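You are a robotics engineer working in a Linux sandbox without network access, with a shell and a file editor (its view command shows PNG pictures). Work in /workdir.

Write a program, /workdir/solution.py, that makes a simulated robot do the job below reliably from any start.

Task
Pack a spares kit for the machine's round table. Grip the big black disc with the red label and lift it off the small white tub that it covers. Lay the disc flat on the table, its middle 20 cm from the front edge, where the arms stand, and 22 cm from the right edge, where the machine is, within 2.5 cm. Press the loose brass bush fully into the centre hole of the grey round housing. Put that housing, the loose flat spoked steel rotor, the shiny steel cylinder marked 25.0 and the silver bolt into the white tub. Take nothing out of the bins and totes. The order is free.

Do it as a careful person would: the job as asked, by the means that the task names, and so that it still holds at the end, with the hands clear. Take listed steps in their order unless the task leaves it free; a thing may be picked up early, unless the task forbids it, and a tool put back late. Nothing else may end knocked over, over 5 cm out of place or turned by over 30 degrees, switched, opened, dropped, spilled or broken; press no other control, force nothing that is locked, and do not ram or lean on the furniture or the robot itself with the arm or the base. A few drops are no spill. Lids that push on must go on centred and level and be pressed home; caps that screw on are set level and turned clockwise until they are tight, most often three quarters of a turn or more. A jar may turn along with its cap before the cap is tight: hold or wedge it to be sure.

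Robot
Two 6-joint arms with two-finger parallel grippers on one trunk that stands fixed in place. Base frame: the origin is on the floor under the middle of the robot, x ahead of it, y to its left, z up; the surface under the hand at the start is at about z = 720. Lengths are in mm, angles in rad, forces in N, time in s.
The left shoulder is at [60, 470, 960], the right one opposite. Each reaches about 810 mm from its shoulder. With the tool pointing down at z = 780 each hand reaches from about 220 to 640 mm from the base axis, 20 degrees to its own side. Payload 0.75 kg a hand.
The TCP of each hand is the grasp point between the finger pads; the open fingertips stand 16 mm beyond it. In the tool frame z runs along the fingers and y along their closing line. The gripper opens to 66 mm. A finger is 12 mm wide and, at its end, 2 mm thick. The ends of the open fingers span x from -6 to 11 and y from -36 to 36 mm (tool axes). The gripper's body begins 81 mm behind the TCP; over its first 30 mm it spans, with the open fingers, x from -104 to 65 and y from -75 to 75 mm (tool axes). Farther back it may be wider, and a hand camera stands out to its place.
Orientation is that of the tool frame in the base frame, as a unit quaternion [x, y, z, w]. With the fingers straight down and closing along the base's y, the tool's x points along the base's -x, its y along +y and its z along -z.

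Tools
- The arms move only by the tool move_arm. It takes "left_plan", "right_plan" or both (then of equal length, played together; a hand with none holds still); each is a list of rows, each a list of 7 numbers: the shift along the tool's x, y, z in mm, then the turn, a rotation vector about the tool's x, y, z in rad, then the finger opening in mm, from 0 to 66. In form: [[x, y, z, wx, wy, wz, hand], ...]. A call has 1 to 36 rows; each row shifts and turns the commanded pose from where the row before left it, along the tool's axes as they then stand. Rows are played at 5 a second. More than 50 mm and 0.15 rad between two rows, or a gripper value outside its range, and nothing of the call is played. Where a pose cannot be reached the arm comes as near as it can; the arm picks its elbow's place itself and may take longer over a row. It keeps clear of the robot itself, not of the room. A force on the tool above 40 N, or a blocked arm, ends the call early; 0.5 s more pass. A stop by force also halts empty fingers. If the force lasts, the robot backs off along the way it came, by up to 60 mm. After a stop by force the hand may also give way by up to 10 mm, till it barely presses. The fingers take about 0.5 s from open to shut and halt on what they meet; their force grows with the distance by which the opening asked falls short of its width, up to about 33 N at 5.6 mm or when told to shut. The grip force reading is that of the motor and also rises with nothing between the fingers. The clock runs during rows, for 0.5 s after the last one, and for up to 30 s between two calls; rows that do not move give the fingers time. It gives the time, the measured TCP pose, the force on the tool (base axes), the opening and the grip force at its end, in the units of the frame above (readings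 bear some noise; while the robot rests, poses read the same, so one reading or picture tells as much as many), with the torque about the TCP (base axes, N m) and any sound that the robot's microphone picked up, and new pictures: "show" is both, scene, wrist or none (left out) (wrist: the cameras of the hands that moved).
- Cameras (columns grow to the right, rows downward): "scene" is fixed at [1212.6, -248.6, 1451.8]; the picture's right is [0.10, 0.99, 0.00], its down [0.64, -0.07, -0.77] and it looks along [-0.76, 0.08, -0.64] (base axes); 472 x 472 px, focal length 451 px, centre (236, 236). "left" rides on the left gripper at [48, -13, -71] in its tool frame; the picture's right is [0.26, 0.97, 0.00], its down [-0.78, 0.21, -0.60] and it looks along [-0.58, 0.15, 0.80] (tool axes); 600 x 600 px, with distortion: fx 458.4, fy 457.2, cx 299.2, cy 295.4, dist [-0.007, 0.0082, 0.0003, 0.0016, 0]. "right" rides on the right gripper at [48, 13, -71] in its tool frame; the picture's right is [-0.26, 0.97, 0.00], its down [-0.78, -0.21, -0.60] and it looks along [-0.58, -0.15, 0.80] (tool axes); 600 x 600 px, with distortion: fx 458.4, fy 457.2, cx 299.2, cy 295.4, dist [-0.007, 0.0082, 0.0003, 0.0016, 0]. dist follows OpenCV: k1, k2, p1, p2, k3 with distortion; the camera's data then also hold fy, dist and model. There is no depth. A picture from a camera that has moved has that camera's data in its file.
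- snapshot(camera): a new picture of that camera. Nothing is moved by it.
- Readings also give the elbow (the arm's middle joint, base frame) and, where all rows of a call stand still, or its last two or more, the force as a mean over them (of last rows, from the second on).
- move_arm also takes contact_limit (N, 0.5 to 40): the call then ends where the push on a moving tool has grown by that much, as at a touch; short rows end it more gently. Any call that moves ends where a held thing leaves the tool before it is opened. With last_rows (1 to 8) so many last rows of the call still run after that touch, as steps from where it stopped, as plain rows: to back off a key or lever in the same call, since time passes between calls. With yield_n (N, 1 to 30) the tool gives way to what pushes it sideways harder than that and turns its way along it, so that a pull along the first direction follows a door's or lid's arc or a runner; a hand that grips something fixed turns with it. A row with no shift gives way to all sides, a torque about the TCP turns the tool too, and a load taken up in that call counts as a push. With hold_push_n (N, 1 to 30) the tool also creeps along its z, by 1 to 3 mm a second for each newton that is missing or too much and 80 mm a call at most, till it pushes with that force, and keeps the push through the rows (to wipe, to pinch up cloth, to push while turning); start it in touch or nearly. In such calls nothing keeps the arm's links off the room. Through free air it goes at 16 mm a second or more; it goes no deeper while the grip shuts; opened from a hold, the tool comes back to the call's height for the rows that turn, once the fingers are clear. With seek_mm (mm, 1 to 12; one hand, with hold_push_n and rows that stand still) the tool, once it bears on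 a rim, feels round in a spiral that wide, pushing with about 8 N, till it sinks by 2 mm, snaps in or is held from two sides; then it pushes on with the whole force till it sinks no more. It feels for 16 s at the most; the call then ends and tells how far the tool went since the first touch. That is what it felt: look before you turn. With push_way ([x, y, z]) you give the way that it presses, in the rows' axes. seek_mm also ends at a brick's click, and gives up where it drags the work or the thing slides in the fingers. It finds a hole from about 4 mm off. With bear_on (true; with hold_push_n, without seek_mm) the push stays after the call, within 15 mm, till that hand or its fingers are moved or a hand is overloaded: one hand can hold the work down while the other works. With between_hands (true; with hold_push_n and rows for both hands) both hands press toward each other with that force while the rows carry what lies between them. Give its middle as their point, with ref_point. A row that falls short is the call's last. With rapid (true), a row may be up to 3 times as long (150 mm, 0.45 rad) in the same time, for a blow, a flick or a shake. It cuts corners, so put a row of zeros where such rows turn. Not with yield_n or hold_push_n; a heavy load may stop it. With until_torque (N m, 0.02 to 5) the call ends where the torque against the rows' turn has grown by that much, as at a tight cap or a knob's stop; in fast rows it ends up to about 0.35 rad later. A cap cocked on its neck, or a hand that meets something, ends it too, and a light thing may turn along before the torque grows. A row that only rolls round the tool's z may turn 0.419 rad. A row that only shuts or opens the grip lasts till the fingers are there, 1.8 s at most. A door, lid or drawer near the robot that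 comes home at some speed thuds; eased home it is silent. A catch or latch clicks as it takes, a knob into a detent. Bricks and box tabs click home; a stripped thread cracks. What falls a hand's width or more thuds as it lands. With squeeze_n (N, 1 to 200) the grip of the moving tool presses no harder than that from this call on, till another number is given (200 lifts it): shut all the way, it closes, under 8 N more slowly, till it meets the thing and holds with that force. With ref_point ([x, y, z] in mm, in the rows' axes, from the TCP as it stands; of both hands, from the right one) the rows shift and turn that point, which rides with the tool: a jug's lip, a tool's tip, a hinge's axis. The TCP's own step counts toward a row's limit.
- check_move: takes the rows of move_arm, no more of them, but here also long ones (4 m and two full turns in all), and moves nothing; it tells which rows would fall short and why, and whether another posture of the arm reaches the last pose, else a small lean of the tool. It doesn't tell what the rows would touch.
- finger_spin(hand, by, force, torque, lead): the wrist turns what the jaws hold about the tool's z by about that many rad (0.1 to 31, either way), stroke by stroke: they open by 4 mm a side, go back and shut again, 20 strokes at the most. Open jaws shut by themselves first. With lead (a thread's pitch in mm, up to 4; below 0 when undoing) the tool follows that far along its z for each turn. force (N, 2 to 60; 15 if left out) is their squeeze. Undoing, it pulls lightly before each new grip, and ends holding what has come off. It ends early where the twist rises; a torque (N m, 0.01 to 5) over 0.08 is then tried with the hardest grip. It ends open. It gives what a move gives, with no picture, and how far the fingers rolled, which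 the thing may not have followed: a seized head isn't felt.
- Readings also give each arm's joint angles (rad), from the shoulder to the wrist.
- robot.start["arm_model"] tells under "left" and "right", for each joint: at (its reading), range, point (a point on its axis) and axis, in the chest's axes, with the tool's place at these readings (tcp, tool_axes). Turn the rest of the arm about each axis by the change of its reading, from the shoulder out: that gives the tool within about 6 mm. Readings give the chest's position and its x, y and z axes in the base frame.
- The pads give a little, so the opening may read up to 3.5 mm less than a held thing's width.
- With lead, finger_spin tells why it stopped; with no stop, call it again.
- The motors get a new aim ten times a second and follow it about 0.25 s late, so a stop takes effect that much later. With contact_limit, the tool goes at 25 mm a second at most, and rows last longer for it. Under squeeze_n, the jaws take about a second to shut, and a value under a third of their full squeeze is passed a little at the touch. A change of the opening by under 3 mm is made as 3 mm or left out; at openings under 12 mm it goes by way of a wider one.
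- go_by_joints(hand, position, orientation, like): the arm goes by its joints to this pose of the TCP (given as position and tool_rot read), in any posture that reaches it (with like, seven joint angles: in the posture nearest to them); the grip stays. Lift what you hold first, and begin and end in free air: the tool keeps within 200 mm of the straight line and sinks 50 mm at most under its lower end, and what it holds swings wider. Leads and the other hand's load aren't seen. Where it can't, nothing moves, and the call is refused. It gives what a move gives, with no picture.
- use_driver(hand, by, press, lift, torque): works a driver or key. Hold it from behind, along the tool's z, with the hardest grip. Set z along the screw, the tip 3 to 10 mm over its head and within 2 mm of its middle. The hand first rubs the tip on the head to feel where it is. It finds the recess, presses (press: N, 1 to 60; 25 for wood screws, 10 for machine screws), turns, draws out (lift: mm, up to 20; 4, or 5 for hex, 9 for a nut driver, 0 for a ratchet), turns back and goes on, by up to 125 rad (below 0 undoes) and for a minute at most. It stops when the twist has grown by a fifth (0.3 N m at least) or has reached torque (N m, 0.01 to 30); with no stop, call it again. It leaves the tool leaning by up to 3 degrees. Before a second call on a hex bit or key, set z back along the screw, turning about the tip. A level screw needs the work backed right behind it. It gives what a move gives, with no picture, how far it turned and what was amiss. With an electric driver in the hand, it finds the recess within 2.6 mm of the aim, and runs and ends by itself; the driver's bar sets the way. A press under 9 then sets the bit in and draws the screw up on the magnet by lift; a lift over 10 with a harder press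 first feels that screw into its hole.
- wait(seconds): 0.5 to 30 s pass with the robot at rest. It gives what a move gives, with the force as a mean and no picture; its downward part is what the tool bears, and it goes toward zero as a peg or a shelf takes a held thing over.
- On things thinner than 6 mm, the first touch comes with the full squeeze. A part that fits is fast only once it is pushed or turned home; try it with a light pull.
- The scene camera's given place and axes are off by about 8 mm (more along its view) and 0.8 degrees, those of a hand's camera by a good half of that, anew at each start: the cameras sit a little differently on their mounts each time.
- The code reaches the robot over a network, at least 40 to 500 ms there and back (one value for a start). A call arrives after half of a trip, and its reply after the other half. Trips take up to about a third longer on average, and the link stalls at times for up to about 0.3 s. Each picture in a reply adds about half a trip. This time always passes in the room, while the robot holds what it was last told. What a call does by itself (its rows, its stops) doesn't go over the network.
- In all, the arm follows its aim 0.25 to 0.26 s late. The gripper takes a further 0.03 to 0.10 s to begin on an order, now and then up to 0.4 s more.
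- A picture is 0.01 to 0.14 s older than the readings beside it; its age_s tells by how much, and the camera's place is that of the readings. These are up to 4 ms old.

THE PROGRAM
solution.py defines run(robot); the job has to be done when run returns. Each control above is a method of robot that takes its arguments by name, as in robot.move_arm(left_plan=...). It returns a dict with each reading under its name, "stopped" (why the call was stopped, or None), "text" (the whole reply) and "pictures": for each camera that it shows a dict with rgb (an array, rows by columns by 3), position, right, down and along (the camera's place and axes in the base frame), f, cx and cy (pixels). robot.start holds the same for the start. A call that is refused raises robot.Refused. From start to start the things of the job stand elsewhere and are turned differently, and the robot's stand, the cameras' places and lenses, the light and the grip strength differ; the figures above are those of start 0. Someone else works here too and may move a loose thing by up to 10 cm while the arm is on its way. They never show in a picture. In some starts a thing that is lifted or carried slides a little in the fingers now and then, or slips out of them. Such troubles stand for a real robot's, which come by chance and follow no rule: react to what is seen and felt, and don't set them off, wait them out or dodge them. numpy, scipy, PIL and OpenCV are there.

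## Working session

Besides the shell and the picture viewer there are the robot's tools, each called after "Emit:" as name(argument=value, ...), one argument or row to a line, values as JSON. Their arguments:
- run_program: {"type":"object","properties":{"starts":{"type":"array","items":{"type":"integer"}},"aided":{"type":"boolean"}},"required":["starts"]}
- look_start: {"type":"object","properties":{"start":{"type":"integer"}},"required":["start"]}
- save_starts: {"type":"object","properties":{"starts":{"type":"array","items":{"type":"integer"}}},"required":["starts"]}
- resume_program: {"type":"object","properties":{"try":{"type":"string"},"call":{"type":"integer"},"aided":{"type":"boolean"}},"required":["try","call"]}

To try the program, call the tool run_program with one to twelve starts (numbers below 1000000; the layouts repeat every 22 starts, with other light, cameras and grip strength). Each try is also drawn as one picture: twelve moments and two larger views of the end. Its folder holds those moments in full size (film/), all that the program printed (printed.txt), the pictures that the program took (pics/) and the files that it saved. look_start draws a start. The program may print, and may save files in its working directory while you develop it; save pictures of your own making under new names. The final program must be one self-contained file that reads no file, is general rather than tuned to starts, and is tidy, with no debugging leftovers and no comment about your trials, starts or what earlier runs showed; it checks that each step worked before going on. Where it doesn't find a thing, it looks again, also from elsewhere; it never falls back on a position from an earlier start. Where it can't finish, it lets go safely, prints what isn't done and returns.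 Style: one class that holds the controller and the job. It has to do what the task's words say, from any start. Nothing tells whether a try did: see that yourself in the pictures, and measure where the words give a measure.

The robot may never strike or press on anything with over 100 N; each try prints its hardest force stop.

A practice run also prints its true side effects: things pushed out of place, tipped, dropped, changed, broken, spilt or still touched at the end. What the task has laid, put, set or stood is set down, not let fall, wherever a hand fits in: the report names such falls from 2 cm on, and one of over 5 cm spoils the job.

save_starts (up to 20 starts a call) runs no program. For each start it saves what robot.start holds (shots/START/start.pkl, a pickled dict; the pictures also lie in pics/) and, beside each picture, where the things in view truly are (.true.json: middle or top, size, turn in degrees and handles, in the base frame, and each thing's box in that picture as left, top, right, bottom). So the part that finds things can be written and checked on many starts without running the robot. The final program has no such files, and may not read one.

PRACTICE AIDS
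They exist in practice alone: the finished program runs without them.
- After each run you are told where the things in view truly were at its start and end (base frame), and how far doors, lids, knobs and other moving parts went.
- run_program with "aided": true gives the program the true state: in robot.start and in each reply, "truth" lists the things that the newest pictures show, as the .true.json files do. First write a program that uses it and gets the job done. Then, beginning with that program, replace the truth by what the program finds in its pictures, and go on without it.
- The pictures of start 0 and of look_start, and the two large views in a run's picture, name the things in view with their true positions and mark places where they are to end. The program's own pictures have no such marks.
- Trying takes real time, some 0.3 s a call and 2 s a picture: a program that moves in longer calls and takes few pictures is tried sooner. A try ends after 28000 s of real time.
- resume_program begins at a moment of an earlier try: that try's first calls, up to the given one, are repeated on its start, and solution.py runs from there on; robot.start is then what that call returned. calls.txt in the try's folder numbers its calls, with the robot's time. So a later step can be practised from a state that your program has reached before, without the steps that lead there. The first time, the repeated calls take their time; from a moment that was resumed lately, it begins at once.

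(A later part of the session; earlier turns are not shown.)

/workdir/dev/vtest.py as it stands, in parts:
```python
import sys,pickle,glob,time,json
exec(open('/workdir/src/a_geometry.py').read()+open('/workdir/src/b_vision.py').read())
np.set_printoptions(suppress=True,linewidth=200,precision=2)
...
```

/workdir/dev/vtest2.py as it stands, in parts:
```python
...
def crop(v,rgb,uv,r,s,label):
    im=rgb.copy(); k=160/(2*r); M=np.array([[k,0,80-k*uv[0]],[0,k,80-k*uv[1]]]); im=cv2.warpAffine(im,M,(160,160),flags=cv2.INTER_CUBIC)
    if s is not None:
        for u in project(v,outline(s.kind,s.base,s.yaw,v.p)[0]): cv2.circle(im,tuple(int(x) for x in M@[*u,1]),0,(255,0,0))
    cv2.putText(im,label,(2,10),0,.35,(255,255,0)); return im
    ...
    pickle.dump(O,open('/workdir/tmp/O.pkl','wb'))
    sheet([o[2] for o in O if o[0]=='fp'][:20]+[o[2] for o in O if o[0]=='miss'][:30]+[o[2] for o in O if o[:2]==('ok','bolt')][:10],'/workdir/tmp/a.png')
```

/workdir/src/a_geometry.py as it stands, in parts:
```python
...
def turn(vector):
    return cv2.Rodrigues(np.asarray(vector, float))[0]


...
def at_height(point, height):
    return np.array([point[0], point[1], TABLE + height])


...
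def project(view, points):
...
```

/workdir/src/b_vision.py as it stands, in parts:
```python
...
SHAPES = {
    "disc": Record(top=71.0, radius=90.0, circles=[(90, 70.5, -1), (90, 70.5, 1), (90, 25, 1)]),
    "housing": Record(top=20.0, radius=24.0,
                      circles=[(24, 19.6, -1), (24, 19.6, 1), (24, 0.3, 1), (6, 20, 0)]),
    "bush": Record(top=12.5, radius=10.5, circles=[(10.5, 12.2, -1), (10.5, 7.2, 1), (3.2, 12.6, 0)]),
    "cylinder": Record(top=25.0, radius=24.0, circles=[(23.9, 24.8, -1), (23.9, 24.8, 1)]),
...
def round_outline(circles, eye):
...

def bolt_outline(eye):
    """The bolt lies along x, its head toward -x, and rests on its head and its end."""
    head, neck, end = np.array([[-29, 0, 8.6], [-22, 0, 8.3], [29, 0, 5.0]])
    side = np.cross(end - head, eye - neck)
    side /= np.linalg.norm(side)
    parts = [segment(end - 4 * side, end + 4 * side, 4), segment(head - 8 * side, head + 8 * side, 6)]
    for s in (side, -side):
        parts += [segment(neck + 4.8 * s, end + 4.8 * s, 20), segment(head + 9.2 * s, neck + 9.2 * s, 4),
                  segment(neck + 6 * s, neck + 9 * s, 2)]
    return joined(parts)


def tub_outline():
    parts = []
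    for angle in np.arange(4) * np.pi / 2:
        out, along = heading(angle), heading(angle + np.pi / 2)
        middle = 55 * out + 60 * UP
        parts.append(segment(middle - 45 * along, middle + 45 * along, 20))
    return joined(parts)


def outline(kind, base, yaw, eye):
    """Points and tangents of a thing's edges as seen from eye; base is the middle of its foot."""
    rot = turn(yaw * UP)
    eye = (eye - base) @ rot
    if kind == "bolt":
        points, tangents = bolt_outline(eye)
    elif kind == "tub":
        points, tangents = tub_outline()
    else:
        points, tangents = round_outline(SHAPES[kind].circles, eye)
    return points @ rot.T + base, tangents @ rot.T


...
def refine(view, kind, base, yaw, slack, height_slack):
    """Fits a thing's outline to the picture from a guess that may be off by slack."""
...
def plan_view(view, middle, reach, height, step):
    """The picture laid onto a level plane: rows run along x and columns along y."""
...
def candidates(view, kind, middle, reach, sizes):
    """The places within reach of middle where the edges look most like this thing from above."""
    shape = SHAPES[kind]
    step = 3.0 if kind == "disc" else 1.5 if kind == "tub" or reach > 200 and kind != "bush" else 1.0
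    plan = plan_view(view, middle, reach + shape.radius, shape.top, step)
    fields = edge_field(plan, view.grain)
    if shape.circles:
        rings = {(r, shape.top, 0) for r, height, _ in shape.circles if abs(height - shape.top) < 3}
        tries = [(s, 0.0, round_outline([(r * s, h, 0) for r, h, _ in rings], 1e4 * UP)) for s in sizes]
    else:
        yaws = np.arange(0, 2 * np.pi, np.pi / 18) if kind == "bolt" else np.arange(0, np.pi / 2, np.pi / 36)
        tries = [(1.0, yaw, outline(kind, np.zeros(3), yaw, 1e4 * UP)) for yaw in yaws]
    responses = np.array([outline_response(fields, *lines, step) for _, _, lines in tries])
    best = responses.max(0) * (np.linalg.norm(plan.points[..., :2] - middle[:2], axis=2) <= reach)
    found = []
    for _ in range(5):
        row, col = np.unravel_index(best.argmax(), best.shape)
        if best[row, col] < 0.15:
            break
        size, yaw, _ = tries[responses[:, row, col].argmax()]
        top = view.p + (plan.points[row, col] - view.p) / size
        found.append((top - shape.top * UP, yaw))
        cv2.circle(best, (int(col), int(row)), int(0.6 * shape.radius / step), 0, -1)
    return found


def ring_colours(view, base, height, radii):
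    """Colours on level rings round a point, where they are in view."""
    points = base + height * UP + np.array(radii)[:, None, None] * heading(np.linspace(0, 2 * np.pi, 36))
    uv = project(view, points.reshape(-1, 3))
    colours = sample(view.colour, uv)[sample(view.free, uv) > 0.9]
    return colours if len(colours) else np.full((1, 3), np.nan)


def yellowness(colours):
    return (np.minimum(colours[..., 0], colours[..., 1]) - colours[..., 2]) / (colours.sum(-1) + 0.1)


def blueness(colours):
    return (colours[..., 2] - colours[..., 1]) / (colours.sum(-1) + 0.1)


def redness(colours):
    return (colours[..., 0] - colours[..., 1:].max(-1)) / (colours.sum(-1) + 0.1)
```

View /workdir/tmp/a.png

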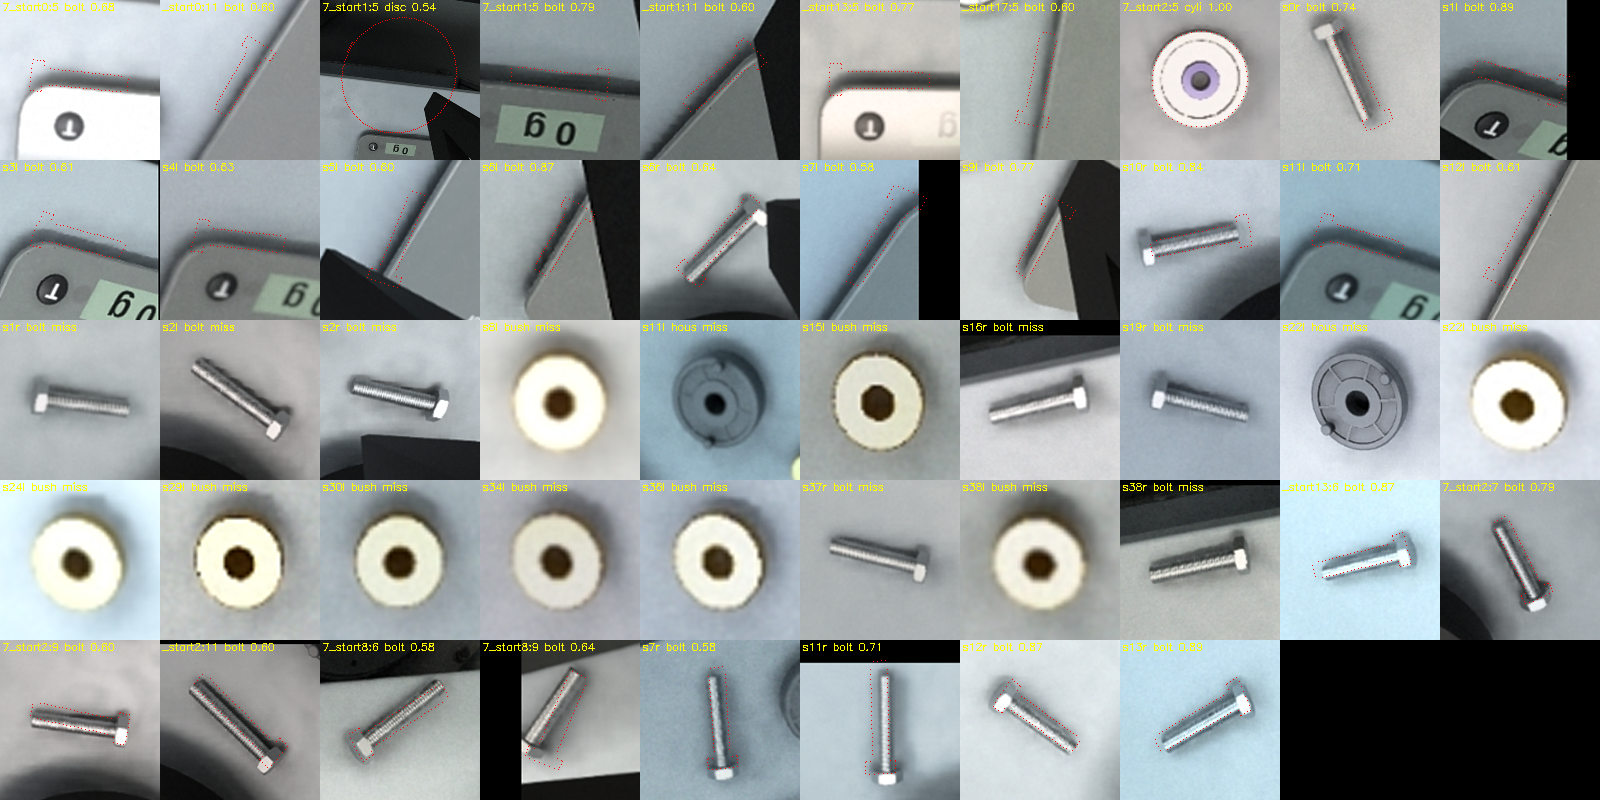

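```bash
cd /workdir; python3 - <<'E'
import re
s=open('src/b_vision.py').read()
a=s.index('def bolt_outline'); b=s.index('def tub_outline'); s=s[:a]+s[b:]
s=s.replace('''    if kind == "bolt":
        points, tangents = bolt_outline(eye)
    elif kind == "tub":
        points, tangents = tub_outline()
    else:
        points, tangents = round_outline(SHAPES[kind].circles, eye)
''','''    points, tangents = tub_outline() if kind == "tub" else round_outline(SHAPES[kind].circles, eye)
''')
s=s.replace('''        yaws = np.arange(0, 2 * np.pi, np.pi / 18) if kind == "bolt" else np.arange(0, np.pi / 2, np.pi / 36)
        tries = [(1.0, yaw, outline(kind, np.zeros(3), yaw, 1e4 * UP)) for yaw in yaws]
''','''        tries = [(1.0, yaw, outline(kind, np.zeros(3), yaw, 1e4 * UP))
                 for yaw in np.arange(0, np.pi / 2, np.pi / 36)]
''')
open('src/b_vision.py','w').write(s)
E
cat > src/c_classify.py <<'E'
def looks_right(view, seen):
    """Whether a fitted outline has the colours of the thing that was looked for."""
    shape = SHAPES[seen.kind]
    if seen.in_view < 0.6 or seen.fit < (0.58 if seen.kind == "cylinder" else 0.5):
        return False

    def rings(*radii, height=shape.top):
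        return ring_colours(view, seen.base, height, radii)

    def level(colours):
        return np.median(colours.mean(1))

    if seen.kind == "tub":
        return True
    if not np.percentile(rings(shape.radius + 16, shape.radius + 22, height=0).mean(1), 65) > 0.55:
        return False
    if seen.kind == "disc":
        return level(rings(30, 50, 75)) < 0.5 and np.mean(redness(rings(66, 74, 82)) > 0.2) > 0.01
    if seen.kind == "bush":
        face, hole = rings(6, 8), rings(0.5, 1.5, 2.5)
        glares = level(face) > 1.0 and np.median(yellowness(hole)) > 0.03
        return (glares or np.median(yellowness(face)) > 0.05) and level(hole) < 0.75 * level(face)
    hub = np.median(blueness(rings(6, 7.5, height=12 if seen.kind == "rotor" else shape.top)))
    if seen.kind == "rotor":
        return hub > 0.035 > np.median(blueness(rings(16, 24)))
    if seen.kind == "housing":
        return (0.3 < level(rings(14, 16, 18, 22)) < 0.88 and abs(np.median(blueness(rings(8, 10)))) < 0.03
                and level(rings(1, 2.5)) < 0.55 * level(rings(8, 10)))
    label = rings(*range(2, 14)).mean(1)
    return (level(rings(1, 3, 5)) > 0.5 and abs(hub) < 0.025
            and 0.12 < np.percentile(label, 3) < 0.8 * np.percentile(label, 80))


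def bolt_zones(along, across):
    """The shank, the head's wings, the table at both sides and beyond both ends, from above."""
    x, y = along, np.abs(across)
    wide = np.where(x < -16, 9, 5)
    return ((np.abs(x) < 28) & (y < 4.5), (np.abs(x + 25.5) < 3.5) & (y > 5) & (y < 9),
            (np.abs(x) < 33) & (y > wide + 5) & (y < wide + 11), (np.abs(np.abs(x) - 39) < 4) & (y < 9))


def find_bolt(view, middle, reach):
    """The bolt shows as a patch of fine detail of its shape on the smooth table."""
    step = 1.5 if reach > 100 else 1.0
    plan = plan_view(view, middle, reach + 45, SHAPES["bolt"].top, step)
    grey = plan.image.mean(2)
    detail = np.abs(grey - cv2.GaussianBlur(grey, (0, 0), 2.0 / step))
    busy = np.clip(cv2.GaussianBlur(detail, (0, 0), 1.0 / step) / 0.012 - 0.4, 0, 1)
    free = plan.free.astype(np.float32)
    busy = busy * free + 0.25 * (1 - free)
    dx, dy = np.mgrid[-45:45.1:step, -45:45.1:step]
    yaws = np.arange(0, 2 * np.pi, np.pi / 18)

    def zones(yaw, shift=(0, 0)):
        c, s = np.cos(yaw), np.sin(yaw)
        x, y = dx - shift[0], dy - shift[1]
        return bolt_zones(c * x + s * y, c * y - s * x)

    def kernel(*place):
        return sum(w * z / z.sum() for w, z in zip((0.75, 0.25, -0.8, -0.6), zones(*place))).astype(np.float32)

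    scores = np.array([cv2.filter2D(busy, -1, kernel(yaw)) for yaw in yaws])
    best = scores.max(0) * (np.linalg.norm(plan.points[..., :2] - middle[:2], axis=2) <= reach) * (grey > 0.5)
    row, col = np.unravel_index(best.argmax(), best.shape)
    if best[row, col] < 0.5:
        return None
    patch = cv2.getRectSubPix(busy, dx.shape, (float(col), float(row)))
    yaw = yaws[scores[:, row, col].argmax()]
    tries = [(yaw + d, shift) for d in np.linspace(-0.12, 0.12, 7) for shift in np.mgrid[-3:4, -3:4].reshape(2, -1).T]
    merits = np.array([(patch * kernel(*place)).sum() for place in tries])
    weights = np.exp((merits - merits.max()) / 0.02)
    yaw, shift = (np.average([place[i] for place in tries], 0, weights) for i in (0, 1))
    return Record(kind="bolt", base=at_height(plan.points[row, col, :2] + shift, 0), yaw=yaw, cov=None,
                  fit=float(merits.max()), in_view=1.0, scale=plan.pixels[row, col] / step)


def detect(view, kind, middle, reach, height_slack):
    """The best match for a thing on the table within reach of middle, or None."""
    if kind == "bolt":
        return find_bolt(view, middle, reach)
    sizes = (0.92, 1.0, 1.08) if height_slack > 10 else (1.0,)
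    best = None
    for base, yaw in candidates(view, kind, middle, reach, sizes):
        seen = refine(view, kind, base, yaw, 6 if kind == "disc" else 2.5, height_slack)
        if looks_right(view, seen) and (best is None or seen.fit > best.fit + 0.05):
            best = seen
    return best


E
python3 - <<'E'
s=open('/workdir/dev/vtest2.py').read()
s=s.replace("for u in project(v,outline(s.kind,s.base,s.yaw,v.p)[0]):","for u in project(v,outline(s.kind,s.base,s.yaw,v.p)[0] if s.kind!='bolt' else s.base+7*UP+np.array([[x,y,0] for x in range(-29,30,2) for y in ((-9,9) if x<-21 else (-5,5))])@turn(s.yaw*UP).T):")
s=s.replace("if o[:2]==('ok','bolt')][:10]","if o[:2]==('ok','bolt')][:30]")
open('/workdir/dev/vtest2.py','w').write(s)
E
time python3 dev/vtest2.py 2>&1 | grep -v Warn | tail -5
```

```text
[(('fp', 'bolt'), 86), (('fp', 'cylinder'), 1), (('fp', 'housing'), 3), (('fp', 'rotor'), 3), (('ok', 'bolt'), 32), (('ok', 'bush'), 60), (('ok', 'cylinder'), 63), (('ok', 'disc'), 23), (('ok', 'housing'), 39), (('ok', 'rotor'), 54)]
real	1m20.763s
user	2m29.185s
sys	0m9.994s
```

View /workdir/tmp/a.png

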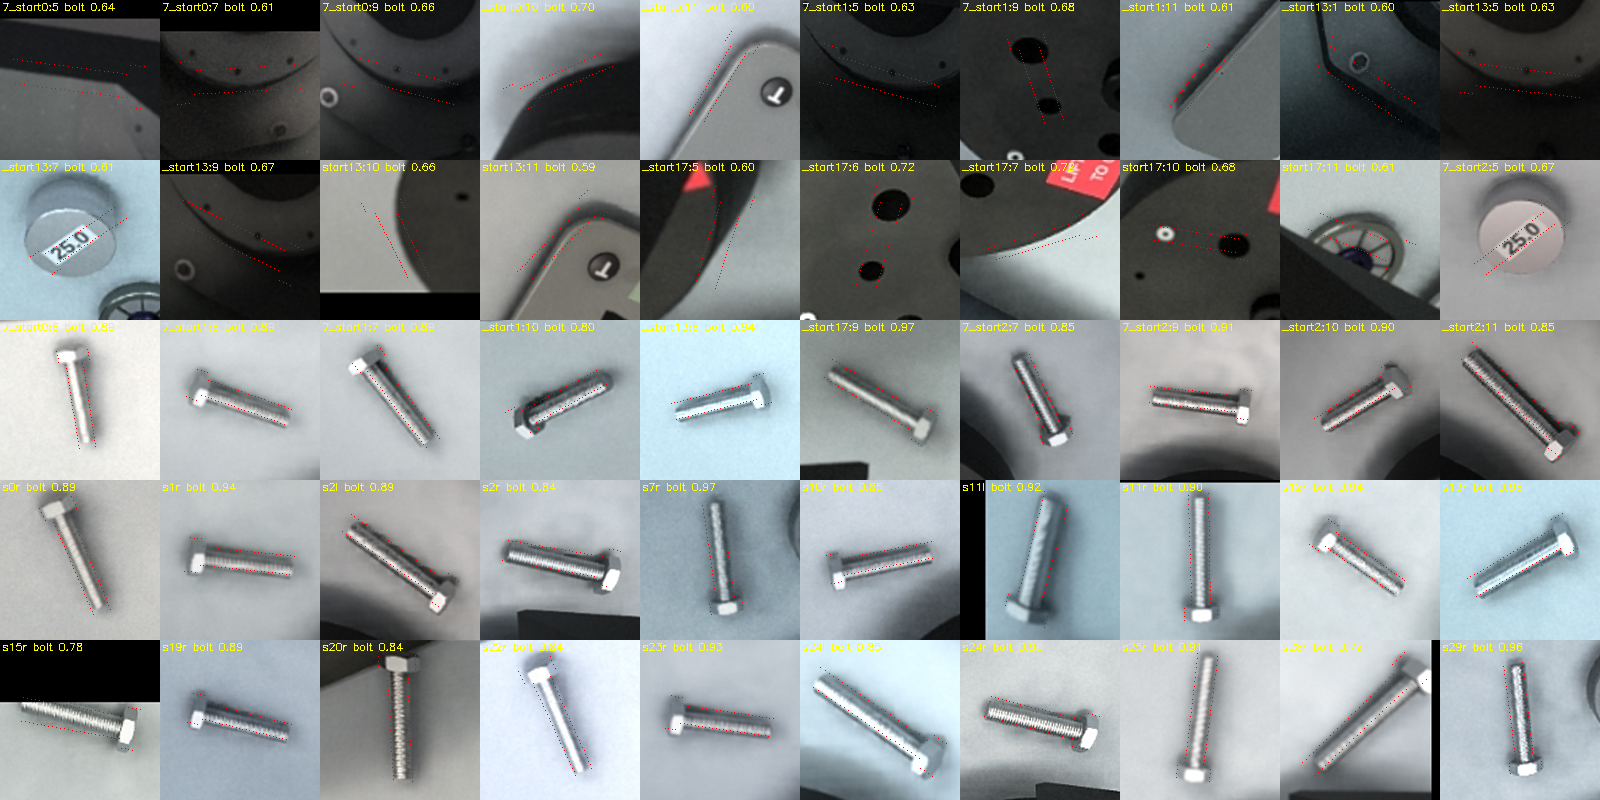

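```bash
cd /workdir; ls; ls src dev runs; cat src/a_geometry.py
```

```text
dev
pics
runs
shots
solution.py
src
start0
tmp
dev:
__pycache__
ba.py
ex.py
fing.py
kin.py
truecam.py
vis.py
vtest.py
vtest2.py

runs:
003_start2
004_start0
005_start0
006_start0
007_start0
007_start1
007_start13
007_start17
007_start2
007_start8

src:
a_geometry.py
b_vision.py
c_classify.py
"""Packs a spares kit: uncovers the tub, presses the bush into the housing and fills the tub.

The arms are soft and their readings are off by degrees, so everything is measured with the
hand cameras. The fingers' outline tells where a camera sits on its hand, the round parts on
the table tell the errors of the joints, and each grip is aimed anew from close by.
Lengths are in mm and angles in rad, in the base frame.
"""
from types import SimpleNamespace as Record

import cv2
import numpy as np
from scipy.spatial.transform import Rotation

HANDS = ("left", "right")
JOINTS = [0, 1, 3, 4, 5, 6]
UP = np.array([0.0, 0.0, 1.0])
TABLE = 720.0
OPEN = 66.0

# A finger in the tool frame: the middle of its end, half its width and its thickness there,
# and by how much its near, far, inner and outer sides flare per mm behind the end.
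TIP = np.array([3.3, 0.0, 17.0])
TIP_HALF, TIP_THICK = 5.0, 1.55
FLARE_NEAR, FLARE_FAR, FLARE_IN, FLARE_OUT = 0.206, 0.349, 0.093, 0.424


# ---------------------------------------------------------------- geometry

def turn(vector):
    return cv2.Rodrigues(np.asarray(vector, float))[0]


def turn_vector(matrix):
    return Rotation.from_matrix(matrix).as_rotvec()


def skew(v):
    return np.array([[0, -v[2], v[1]], [v[2], 0, -v[0]], [-v[1], v[0], 0]])


def heading(angle):
    """Level unit vector(s) at this angle from the x axis."""
    return np.stack([np.cos(angle), np.sin(angle), np.zeros_like(angle)], -1)


def bearing(vector):
    return float(np.arctan2(vector[1], vector[0]))


def wrap(angle, period=2 * np.pi):
    return (angle + period / 2) % period - period / 2


def span(a, b):
    """Level distance between two points."""
    return float(np.hypot(a[0] - b[0], a[1] - b[1]))


def at_height(point, height):
    return np.array([point[0], point[1], TABLE + height])


def tool_down(yaw, lean=0.0, toward=None):
    """Fingers down, the camera facing yaw, the tips swung by lean toward a bearing."""
    toward = yaw if toward is None else toward
    return turn(lean * heading(toward - np.pi / 2)) @ turn(yaw * UP) @ np.diag([-1.0, 1.0, -1.0])


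def forward(arm, q):
    """Position and axes of the tool at these joint angles, and the Jacobian."""
    rot, shift, axes, points = np.eye(3), np.zeros(3), [], []
    for axis, point, angle in zip(arm.axes, arm.points, q - arm.q_model):
        axes.append(rot @ axis)
        points.append(rot @ point + shift)
        step = turn(axis * angle)
        shift, rot = shift + rot @ (point - step @ point), rot @ step
    p = rot @ arm.p_model + shift
    axes = np.array(axes)
    return p, rot @ arm.rot_model, np.vstack([np.cross(axes, p - np.array(points)).T, axes.T])


def inverse(arm, p, rot, q):
    """Joint angles near q that give this tool pose, or None."""
    weight = np.array([1, 1, 1, 200, 200, 200.0])
    for _ in range(40):
        p_now, rot_now, jac = forward(arm, q)
        error = np.r_[p - p_now, turn_vector(rot @ rot_now.T)] * weight
        if np.abs(error).max() < 0.01:
            return q
        jac = jac * weight[:, None]
        step = jac.T @ np.linalg.solve(jac @ jac.T + 4 * np.eye(6), error)
        q = q + step * min(1.0, 0.3 / np.abs(step).max())
    return None


def project(view, points):
    c = (points - view.p) @ view.rot
    depth = np.maximum(c[..., 2], 1.0)
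    x, y = c[..., 0] / depth, c[..., 1] / depth
    k1, k2, p1, p2 = view.dist[:4]
    r2 = np.minimum(x * x + y * y, 2.0)
    k = 1 + k1 * r2 + k2 * r2 * r2
    return np.stack([x * k + 2 * p1 * x * y + p2 * (r2 + 2 * x * x),
                     y * k + p1 * (r2 + 2 * y * y) + 2 * p2 * x * y], -1) * view.f + view.centre


def sample(image, uv):
    """Bilinear values of an image at points, zero outside it."""
    flat = uv.reshape(-1, 2).astype(np.float32)
    grid = np.resize(flat, (len(flat) // 512 + 1, 512, 2))
    values = cv2.remap(image, grid[..., 0], grid[..., 1], cv2.INTER_LINEAR)
    return values.reshape(-1, *image.shape[2:])[:len(flat)].reshape(uv.shape[:-1] + image.shape[2:])
```

```bash
cd /workdir; cat src/b_vision.py
```

```text
# ---------------------------------------------------------------- outlines

# Round things: the height of the face that is matched, the outer radius, and the circles that
# show as (radius, height, side); side 1 is the half toward the camera, -1 the other, 0 all.
SHAPES = {
    "disc": Record(top=71.0, radius=90.0, circles=[(90, 70.5, -1), (90, 70.5, 1), (90, 25, 1)]),
    "housing": Record(top=20.0, radius=24.0,
                      circles=[(24, 19.6, -1), (24, 19.6, 1), (24, 0.3, 1), (6, 20, 0)]),
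    "bush": Record(top=12.5, radius=10.5, circles=[(10.5, 12.2, -1), (10.5, 7.2, 1), (3.2, 12.6, 0)]),
    "cylinder": Record(top=25.0, radius=24.0, circles=[(23.9, 24.8, -1), (23.9, 24.8, 1)]),
    "rotor": Record(top=9.5, radius=27.0, circles=[(26.8, 9.2, -1), (21.8, 9.5, 0), (9.6, 12, -1)]),
    "bolt": Record(top=7.0, radius=30.0, circles=None),
    "tub": Record(top=60.0, radius=72.0, circles=None),
}


def segment(start, end, count):
    """Points along a line, and its direction at each."""
    start, end = np.array(start, float), np.array(end, float)
    way = (end - start) / np.linalg.norm(end - start)
    return start + np.linspace(0.08, 0.92, count)[:, None] * (end - start), np.tile(way, (count, 1))


def joined(parts):
    return np.vstack([p for p, _ in parts]), np.vstack([t for _, t in parts])


def round_outline(circles, eye):
    parts = []
    for radius, height, side in circles:
        out = heading(np.linspace(0, 2 * np.pi, int(24 + 1.5 * radius), endpoint=False))
        points = radius * out + height * UP
        sight = eye - points
        facing = (out * sight).sum(1) / np.linalg.norm(sight, axis=1)
        shown = facing > 0.05 if side > 0 else facing < 0.05 if side < 0 else np.isfinite(facing)
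        parts.append((points[shown], np.cross(UP, out[shown])))
    return joined(parts)


def tub_outline():
    parts = []
    for angle in np.arange(4) * np.pi / 2:
        out, along = heading(angle), heading(angle + np.pi / 2)
        middle = 55 * out + 60 * UP
        parts.append(segment(middle - 45 * along, middle + 45 * along, 20))
    return joined(parts)


def outline(kind, base, yaw, eye):
    """Points and tangents of a thing's edges as seen from eye; base is the middle of its foot."""
    rot = turn(yaw * UP)
    eye = (eye - base) @ rot
    points, tangents = tub_outline() if kind == "tub" else round_outline(SHAPES[kind].circles, eye)
    return points @ rot.T + base, tangents @ rot.T


def finger_corners(gap, side, back):
    """Corners of a finger's section so far behind its end: near and far inner, far and near outer."""
    near, far = TIP[0] + TIP_HALF + FLARE_NEAR * back, TIP[0] - TIP_HALF - FLARE_FAR * back
    inner, outer = gap / 2 + FLARE_IN * back, gap / 2 + TIP_THICK + FLARE_OUT * back
    return np.array([[x, side * y, TIP[2] - back]
                     for x, y in ((near, inner), (far, inner), (far, outer), (near, outer))])


def finger_outline(gap):
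    parts = []
    for side in (-1, 1):
        end, root = finger_corners(gap, side, 0), finger_corners(gap, side, 30)
        for a, b in ((end[0], end[1]), (end[1], root[1]), (root[3], end[3])):
            parts.append(segment(*(a, b)[::-side], 10))
    return joined(parts)


# ---------------------------------------------------------------- edges

def image_normals(view, points, tangents):
    uv = project(view, points)
    along = project(view, points + 0.05 * tangents) - uv
    along /= np.linalg.norm(along, axis=1, keepdims=True) + 1e-9
    return uv, np.c_[along[:, 1], -along[:, 0]]


def find_edges(view, uv, normals, reach):
    """How far along each normal the nearest strong edge lies, and whether there is one."""
    steps = np.arange(-np.ceil(reach) - 1, np.ceil(reach) + 1.1, 0.5)
    profile = sample(view.smooth, uv[:, None] + steps[None, :, None] * normals[:, None])
    slope = np.linalg.norm(profile[:, 2:] - profile[:, :-2], axis=2)
    steps = steps[1:-1]
    peak = (slope[:, 1:-1] >= slope[:, :-2]) & (slope[:, 1:-1] >= slope[:, 2:])
    merit = np.sqrt(slope[:, 1:-1]) * peak * np.exp(-0.5 * (steps[1:-1] / reach) ** 2)
    row, best = np.arange(len(uv)), merit.argmax(1) + 1
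    a, b, c = slope[row, best - 1], slope[row, best], slope[row, best + 1]
    offset = steps[best] + 0.25 * np.clip((a - c) / np.minimum(a - 2 * b + c, -1e-9), -2, 2)
    return offset, (merit.max(1) > 0) & (b > 1.5 * view.grain)


def fit_edges(view, model, x, steps, prior, reaches, usable):
    """Moves the parameters x until the model's outline lies on the picture's edges.

    model(x) gives points and tangents, and prior is the weight that holds x where it began.
    Returns x, its covariance, and the shares of the outline that are in view and that fit.
    """
    start = x
    for reach in reaches:
        points, tangents = model(x, None)
        uv, normals = image_normals(view, points, tangents)
        offset, found = find_edges(view, uv, normals, reach)
        in_view = usable(uv, normals)
        jac = np.stack([((project(view, model(x + d, x)[0]) - uv) * normals).sum(1) / d.sum()
                        for d in np.diag(steps)], 1)
        change = np.zeros(len(x))
        for scale in (reach, reach / 2, reach / 4, reach / 4):
            miss = offset - jac @ change
            weight = (found & in_view) / (1 + (miss / max(scale, 0.6)) ** 2) ** 2
            normal = jac.T @ (jac * weight[:, None]) + prior
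            change = np.linalg.solve(normal, jac.T @ (weight * offset) + prior @ (start - x))
        x = x + change
    fits = found & in_view & (np.abs(offset - jac @ change) < max(1.2, reaches[-1] / 2))
    return x, np.linalg.inv(normal), in_view.mean(), fits.sum() / max(in_view.sum(), 1)


def fit_mount(view, gap):
    """Where a camera sits in the tool frame, by the fingers' outline: a shift, or None.

    The view is given in the tool frame, at the camera's nominal place.
    """
    points, tangents = finger_outline(gap)
    normals = image_normals(view, points, tangents)[1]
    grid = np.mgrid[-14:14.1:0.8, -14:14.1:0.8, -14:14.1:2].reshape(3, -1).T @ view.rot.T
    uv = project(view, points[::2] - grid[:, None])
    outside, inside = (sample(view.grey, uv + s * normals[::2]) for s in (4, -4))
    shift = grid[np.clip(np.log((outside + 0.05) / (inside + 0.05)), -0.7, 0.7).mean(1).argmax()]
    shift, _, in_view, fit = fit_edges(
        view, lambda x, _: (points - x, tangents), shift, [0.1] * 3, np.eye(3) / 100, (6, 3, 2),
        lambda uv, n: (sample(view.grey, uv + 5 * n) > 0.45) & (sample(view.grey, uv - 5 * n) < 0.45))
    return Record(shift=shift, merit=in_view * fit)


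def refine(view, kind, base, yaw, slack, height_slack):
    """Fits a thing's outline to the picture from a guess that may be off by slack."""
    def model(x, seen_as):
        eye = view.p if seen_as is None else x[:3] + turn((x[3] - seen_as[3]) * UP) @ (view.p - seen_as[:3])
        return outline(kind, x[:3], x[3], eye)

    top = base + SHAPES[kind].top * UP
    scale = view.f[0] / max((top - view.p) @ view.rot[:, 2], 40.0)
    last = max(1.5, 0.6 * scale)
    reaches = np.geomspace(max(slack * scale, last), last, 4)
    prior = np.diag([1e-4, 1e-4, 4 / height_slack ** 2, 1.0 if SHAPES[kind].circles is None else 1e6])
    x, cov, in_view, fit = fit_edges(view, model, np.r_[base, yaw], [0.1, 0.1, 0.1, 0.002], prior,
                                     reaches, lambda uv, n: sample(view.free, uv) > 0.9)
    return Record(kind=kind, base=x[:3], yaw=x[3], cov=cov[:3, :3], in_view=in_view, fit=fit, scale=scale)


# ---------------------------------------------------------------- finding things

def make_view(picture):
    """A picture prepared for matching, its colours scaled so that the table is about 1."""
    rgb = picture["rgb"].astype(np.float32)
    few = rgb[::4, ::4].reshape(-1, 3)
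    bright = few[few.sum(1) >= np.percentile(few.sum(1), 70)]
    colour = rgb / np.maximum(np.median(bright, axis=0), 30)
    smooth = cv2.GaussianBlur(np.sqrt(colour + 0.05), (0, 0), 0.9)
    grey = cv2.GaussianBlur(colour.mean(2), (0, 0), 0.9)
    slope = np.linalg.norm(smooth[::4, 1::4] - smooth[::4, :-1:4], axis=2)
    return Record(colour=colour, smooth=smooth, grey=grey,
                  grain=max(float(np.median(slope[grey[::4, :-1:4] > 0.6])), 0.002) + 0.001,
                  f=np.array([picture["f"], picture.get("fy", picture["f"])]),
                  centre=np.array([picture["cx"], picture["cy"]]), dist=picture.get("dist", np.zeros(5)))


def finger_free(view, gap):
    """1 where the picture isn't hidden by the fingers. The view is given in the tool frame."""
    free = np.ones(view.grey.shape, np.uint8)
    for side in (-1, 1):
        corners = np.vstack([finger_corners(gap, side, back) for back in (0, 62)])
        cv2.fillConvexPoly(free, cv2.convexHull(project(view, corners).round().astype(np.int32)), 0)
    return cv2.erode(free, np.ones((9, 9), np.uint8), borderValue=0).astype(np.float32)


def plan_view(view, middle, reach, height, step):
    """The picture laid onto a level plane: rows run along x and columns along y."""
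    ticks = np.arange(-reach, reach + step / 2, step)
    points = np.stack(np.broadcast_arrays(middle[0] + ticks[:, None], middle[1] + ticks, TABLE + height), -1)
    sight = points - view.p
    uv = project(view, points).astype(np.float32)
    scale = view.f[0] / np.linalg.norm(sight, axis=2)
    steep = (-sight[..., 2] * scale / view.f[0] > 0.4) & (sight @ view.rot[:, 2] > 20)
    blur = 0.5 * step * view.f[0] / max(view.p[2] - TABLE - height, 60)
    smooth = cv2.GaussianBlur(view.smooth, (0, 0), blur) if blur > 0.8 else view.smooth
    return Record(points=points, step=step, pixels=scale * step,
                  image=cv2.remap(smooth, uv, None, cv2.INTER_LINEAR, borderMode=cv2.BORDER_REPLICATE),
                  free=cv2.remap(view.free, uv, None, cv2.INTER_LINEAR) * steep)


def edge_field(plan, grain):
    """Direction of the edges as cos and sin of twice their angle, and their strength, at most 1."""
    gx, gy = (cv2.Sobel(plan.image, -1, *d) / 8 for d in ((0, 1), (1, 0)))
    strength = (gx * gx + gy * gy).sum(2)
    norm = plan.free / (strength + (3 * grain * np.minimum(plan.pixels, 1.5)) ** 2)
    fields = (gx * gx - gy * gy).sum(2), 2 * (gx * gy).sum(2), strength
    return [(f * norm).astype(np.float32) for f in fields]


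def outline_response(fields, points, tangents, step):
    """At each place of a plan view, how well the edges there follow this outline."""
    half = int(np.abs(points[:, :2]).max() / step) + 4
    rows, cols = (points[:, :2] / step + half).round().astype(int).T
    angle = 2 * np.arctan2(tangents[:, 0], -tangents[:, 1])
    response = 0
    for field, value in zip(fields, (np.cos(angle), np.sin(angle))):
        kernel = np.zeros((2 * half + 1,) * 2, np.float32)
        np.add.at(kernel, (rows, cols), value / len(points))
        response = response + cv2.filter2D(field, -1, cv2.GaussianBlur(kernel, (0, 0), 0.7),
                                           borderType=cv2.BORDER_CONSTANT)
    return response


def candidates(view, kind, middle, reach, sizes):
    """The places within reach of middle where the edges look most like this thing from above."""
    shape = SHAPES[kind]
    step = 3.0 if kind == "disc" else 1.5 if kind == "tub" or reach > 200 and kind != "bush" else 1.0
    plan = plan_view(view, middle, reach + shape.radius, shape.top, step)
    fields = edge_field(plan, view.grain)
    if shape.circles:
        rings = {(r, shape.top, 0) for r, height, _ in shape.circles if abs(height - shape.top) < 3}
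        tries = [(s, 0.0, round_outline([(r * s, h, 0) for r, h, _ in rings], 1e4 * UP)) for s in sizes]
    else:
        tries = [(1.0, yaw, outline(kind, np.zeros(3), yaw, 1e4 * UP))
                 for yaw in np.arange(0, np.pi / 2, np.pi / 36)]
    responses = np.array([outline_response(fields, *lines, step) for _, _, lines in tries])
    best = responses.max(0) * (np.linalg.norm(plan.points[..., :2] - middle[:2], axis=2) <= reach)
    found = []
    for _ in range(5):
        row, col = np.unravel_index(best.argmax(), best.shape)
        if best[row, col] < 0.15:
            break
        size, yaw, _ = tries[responses[:, row, col].argmax()]
        top = view.p + (plan.points[row, col] - view.p) / size
        found.append((top - shape.top * UP, yaw))
        cv2.circle(best, (int(col), int(row)), int(0.6 * shape.radius / step), 0, -1)
    return found


def ring_colours(view, base, height, radii):
    """Colours on level rings round a point, where they are in view."""
    points = base + height * UP + np.array(radii)[:, None, None] * heading(np.linspace(0, 2 * np.pi, 36))
    uv = project(view, points.reshape(-1, 3))
    colours = sample(view.colour, uv)[sample(view.free, uv) > 0.9]
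    return colours if len(colours) else np.full((1, 3), np.nan)


def yellowness(colours):
    return (np.minimum(colours[..., 0], colours[..., 1]) - colours[..., 2]) / (colours.sum(-1) + 0.1)


def blueness(colours):
    return (colours[..., 2] - colours[..., 1]) / (colours.sum(-1) + 0.1)


def redness(colours):
    return (colours[..., 0] - colours[..., 1:].max(-1)) / (colours.sum(-1) + 0.1)
```

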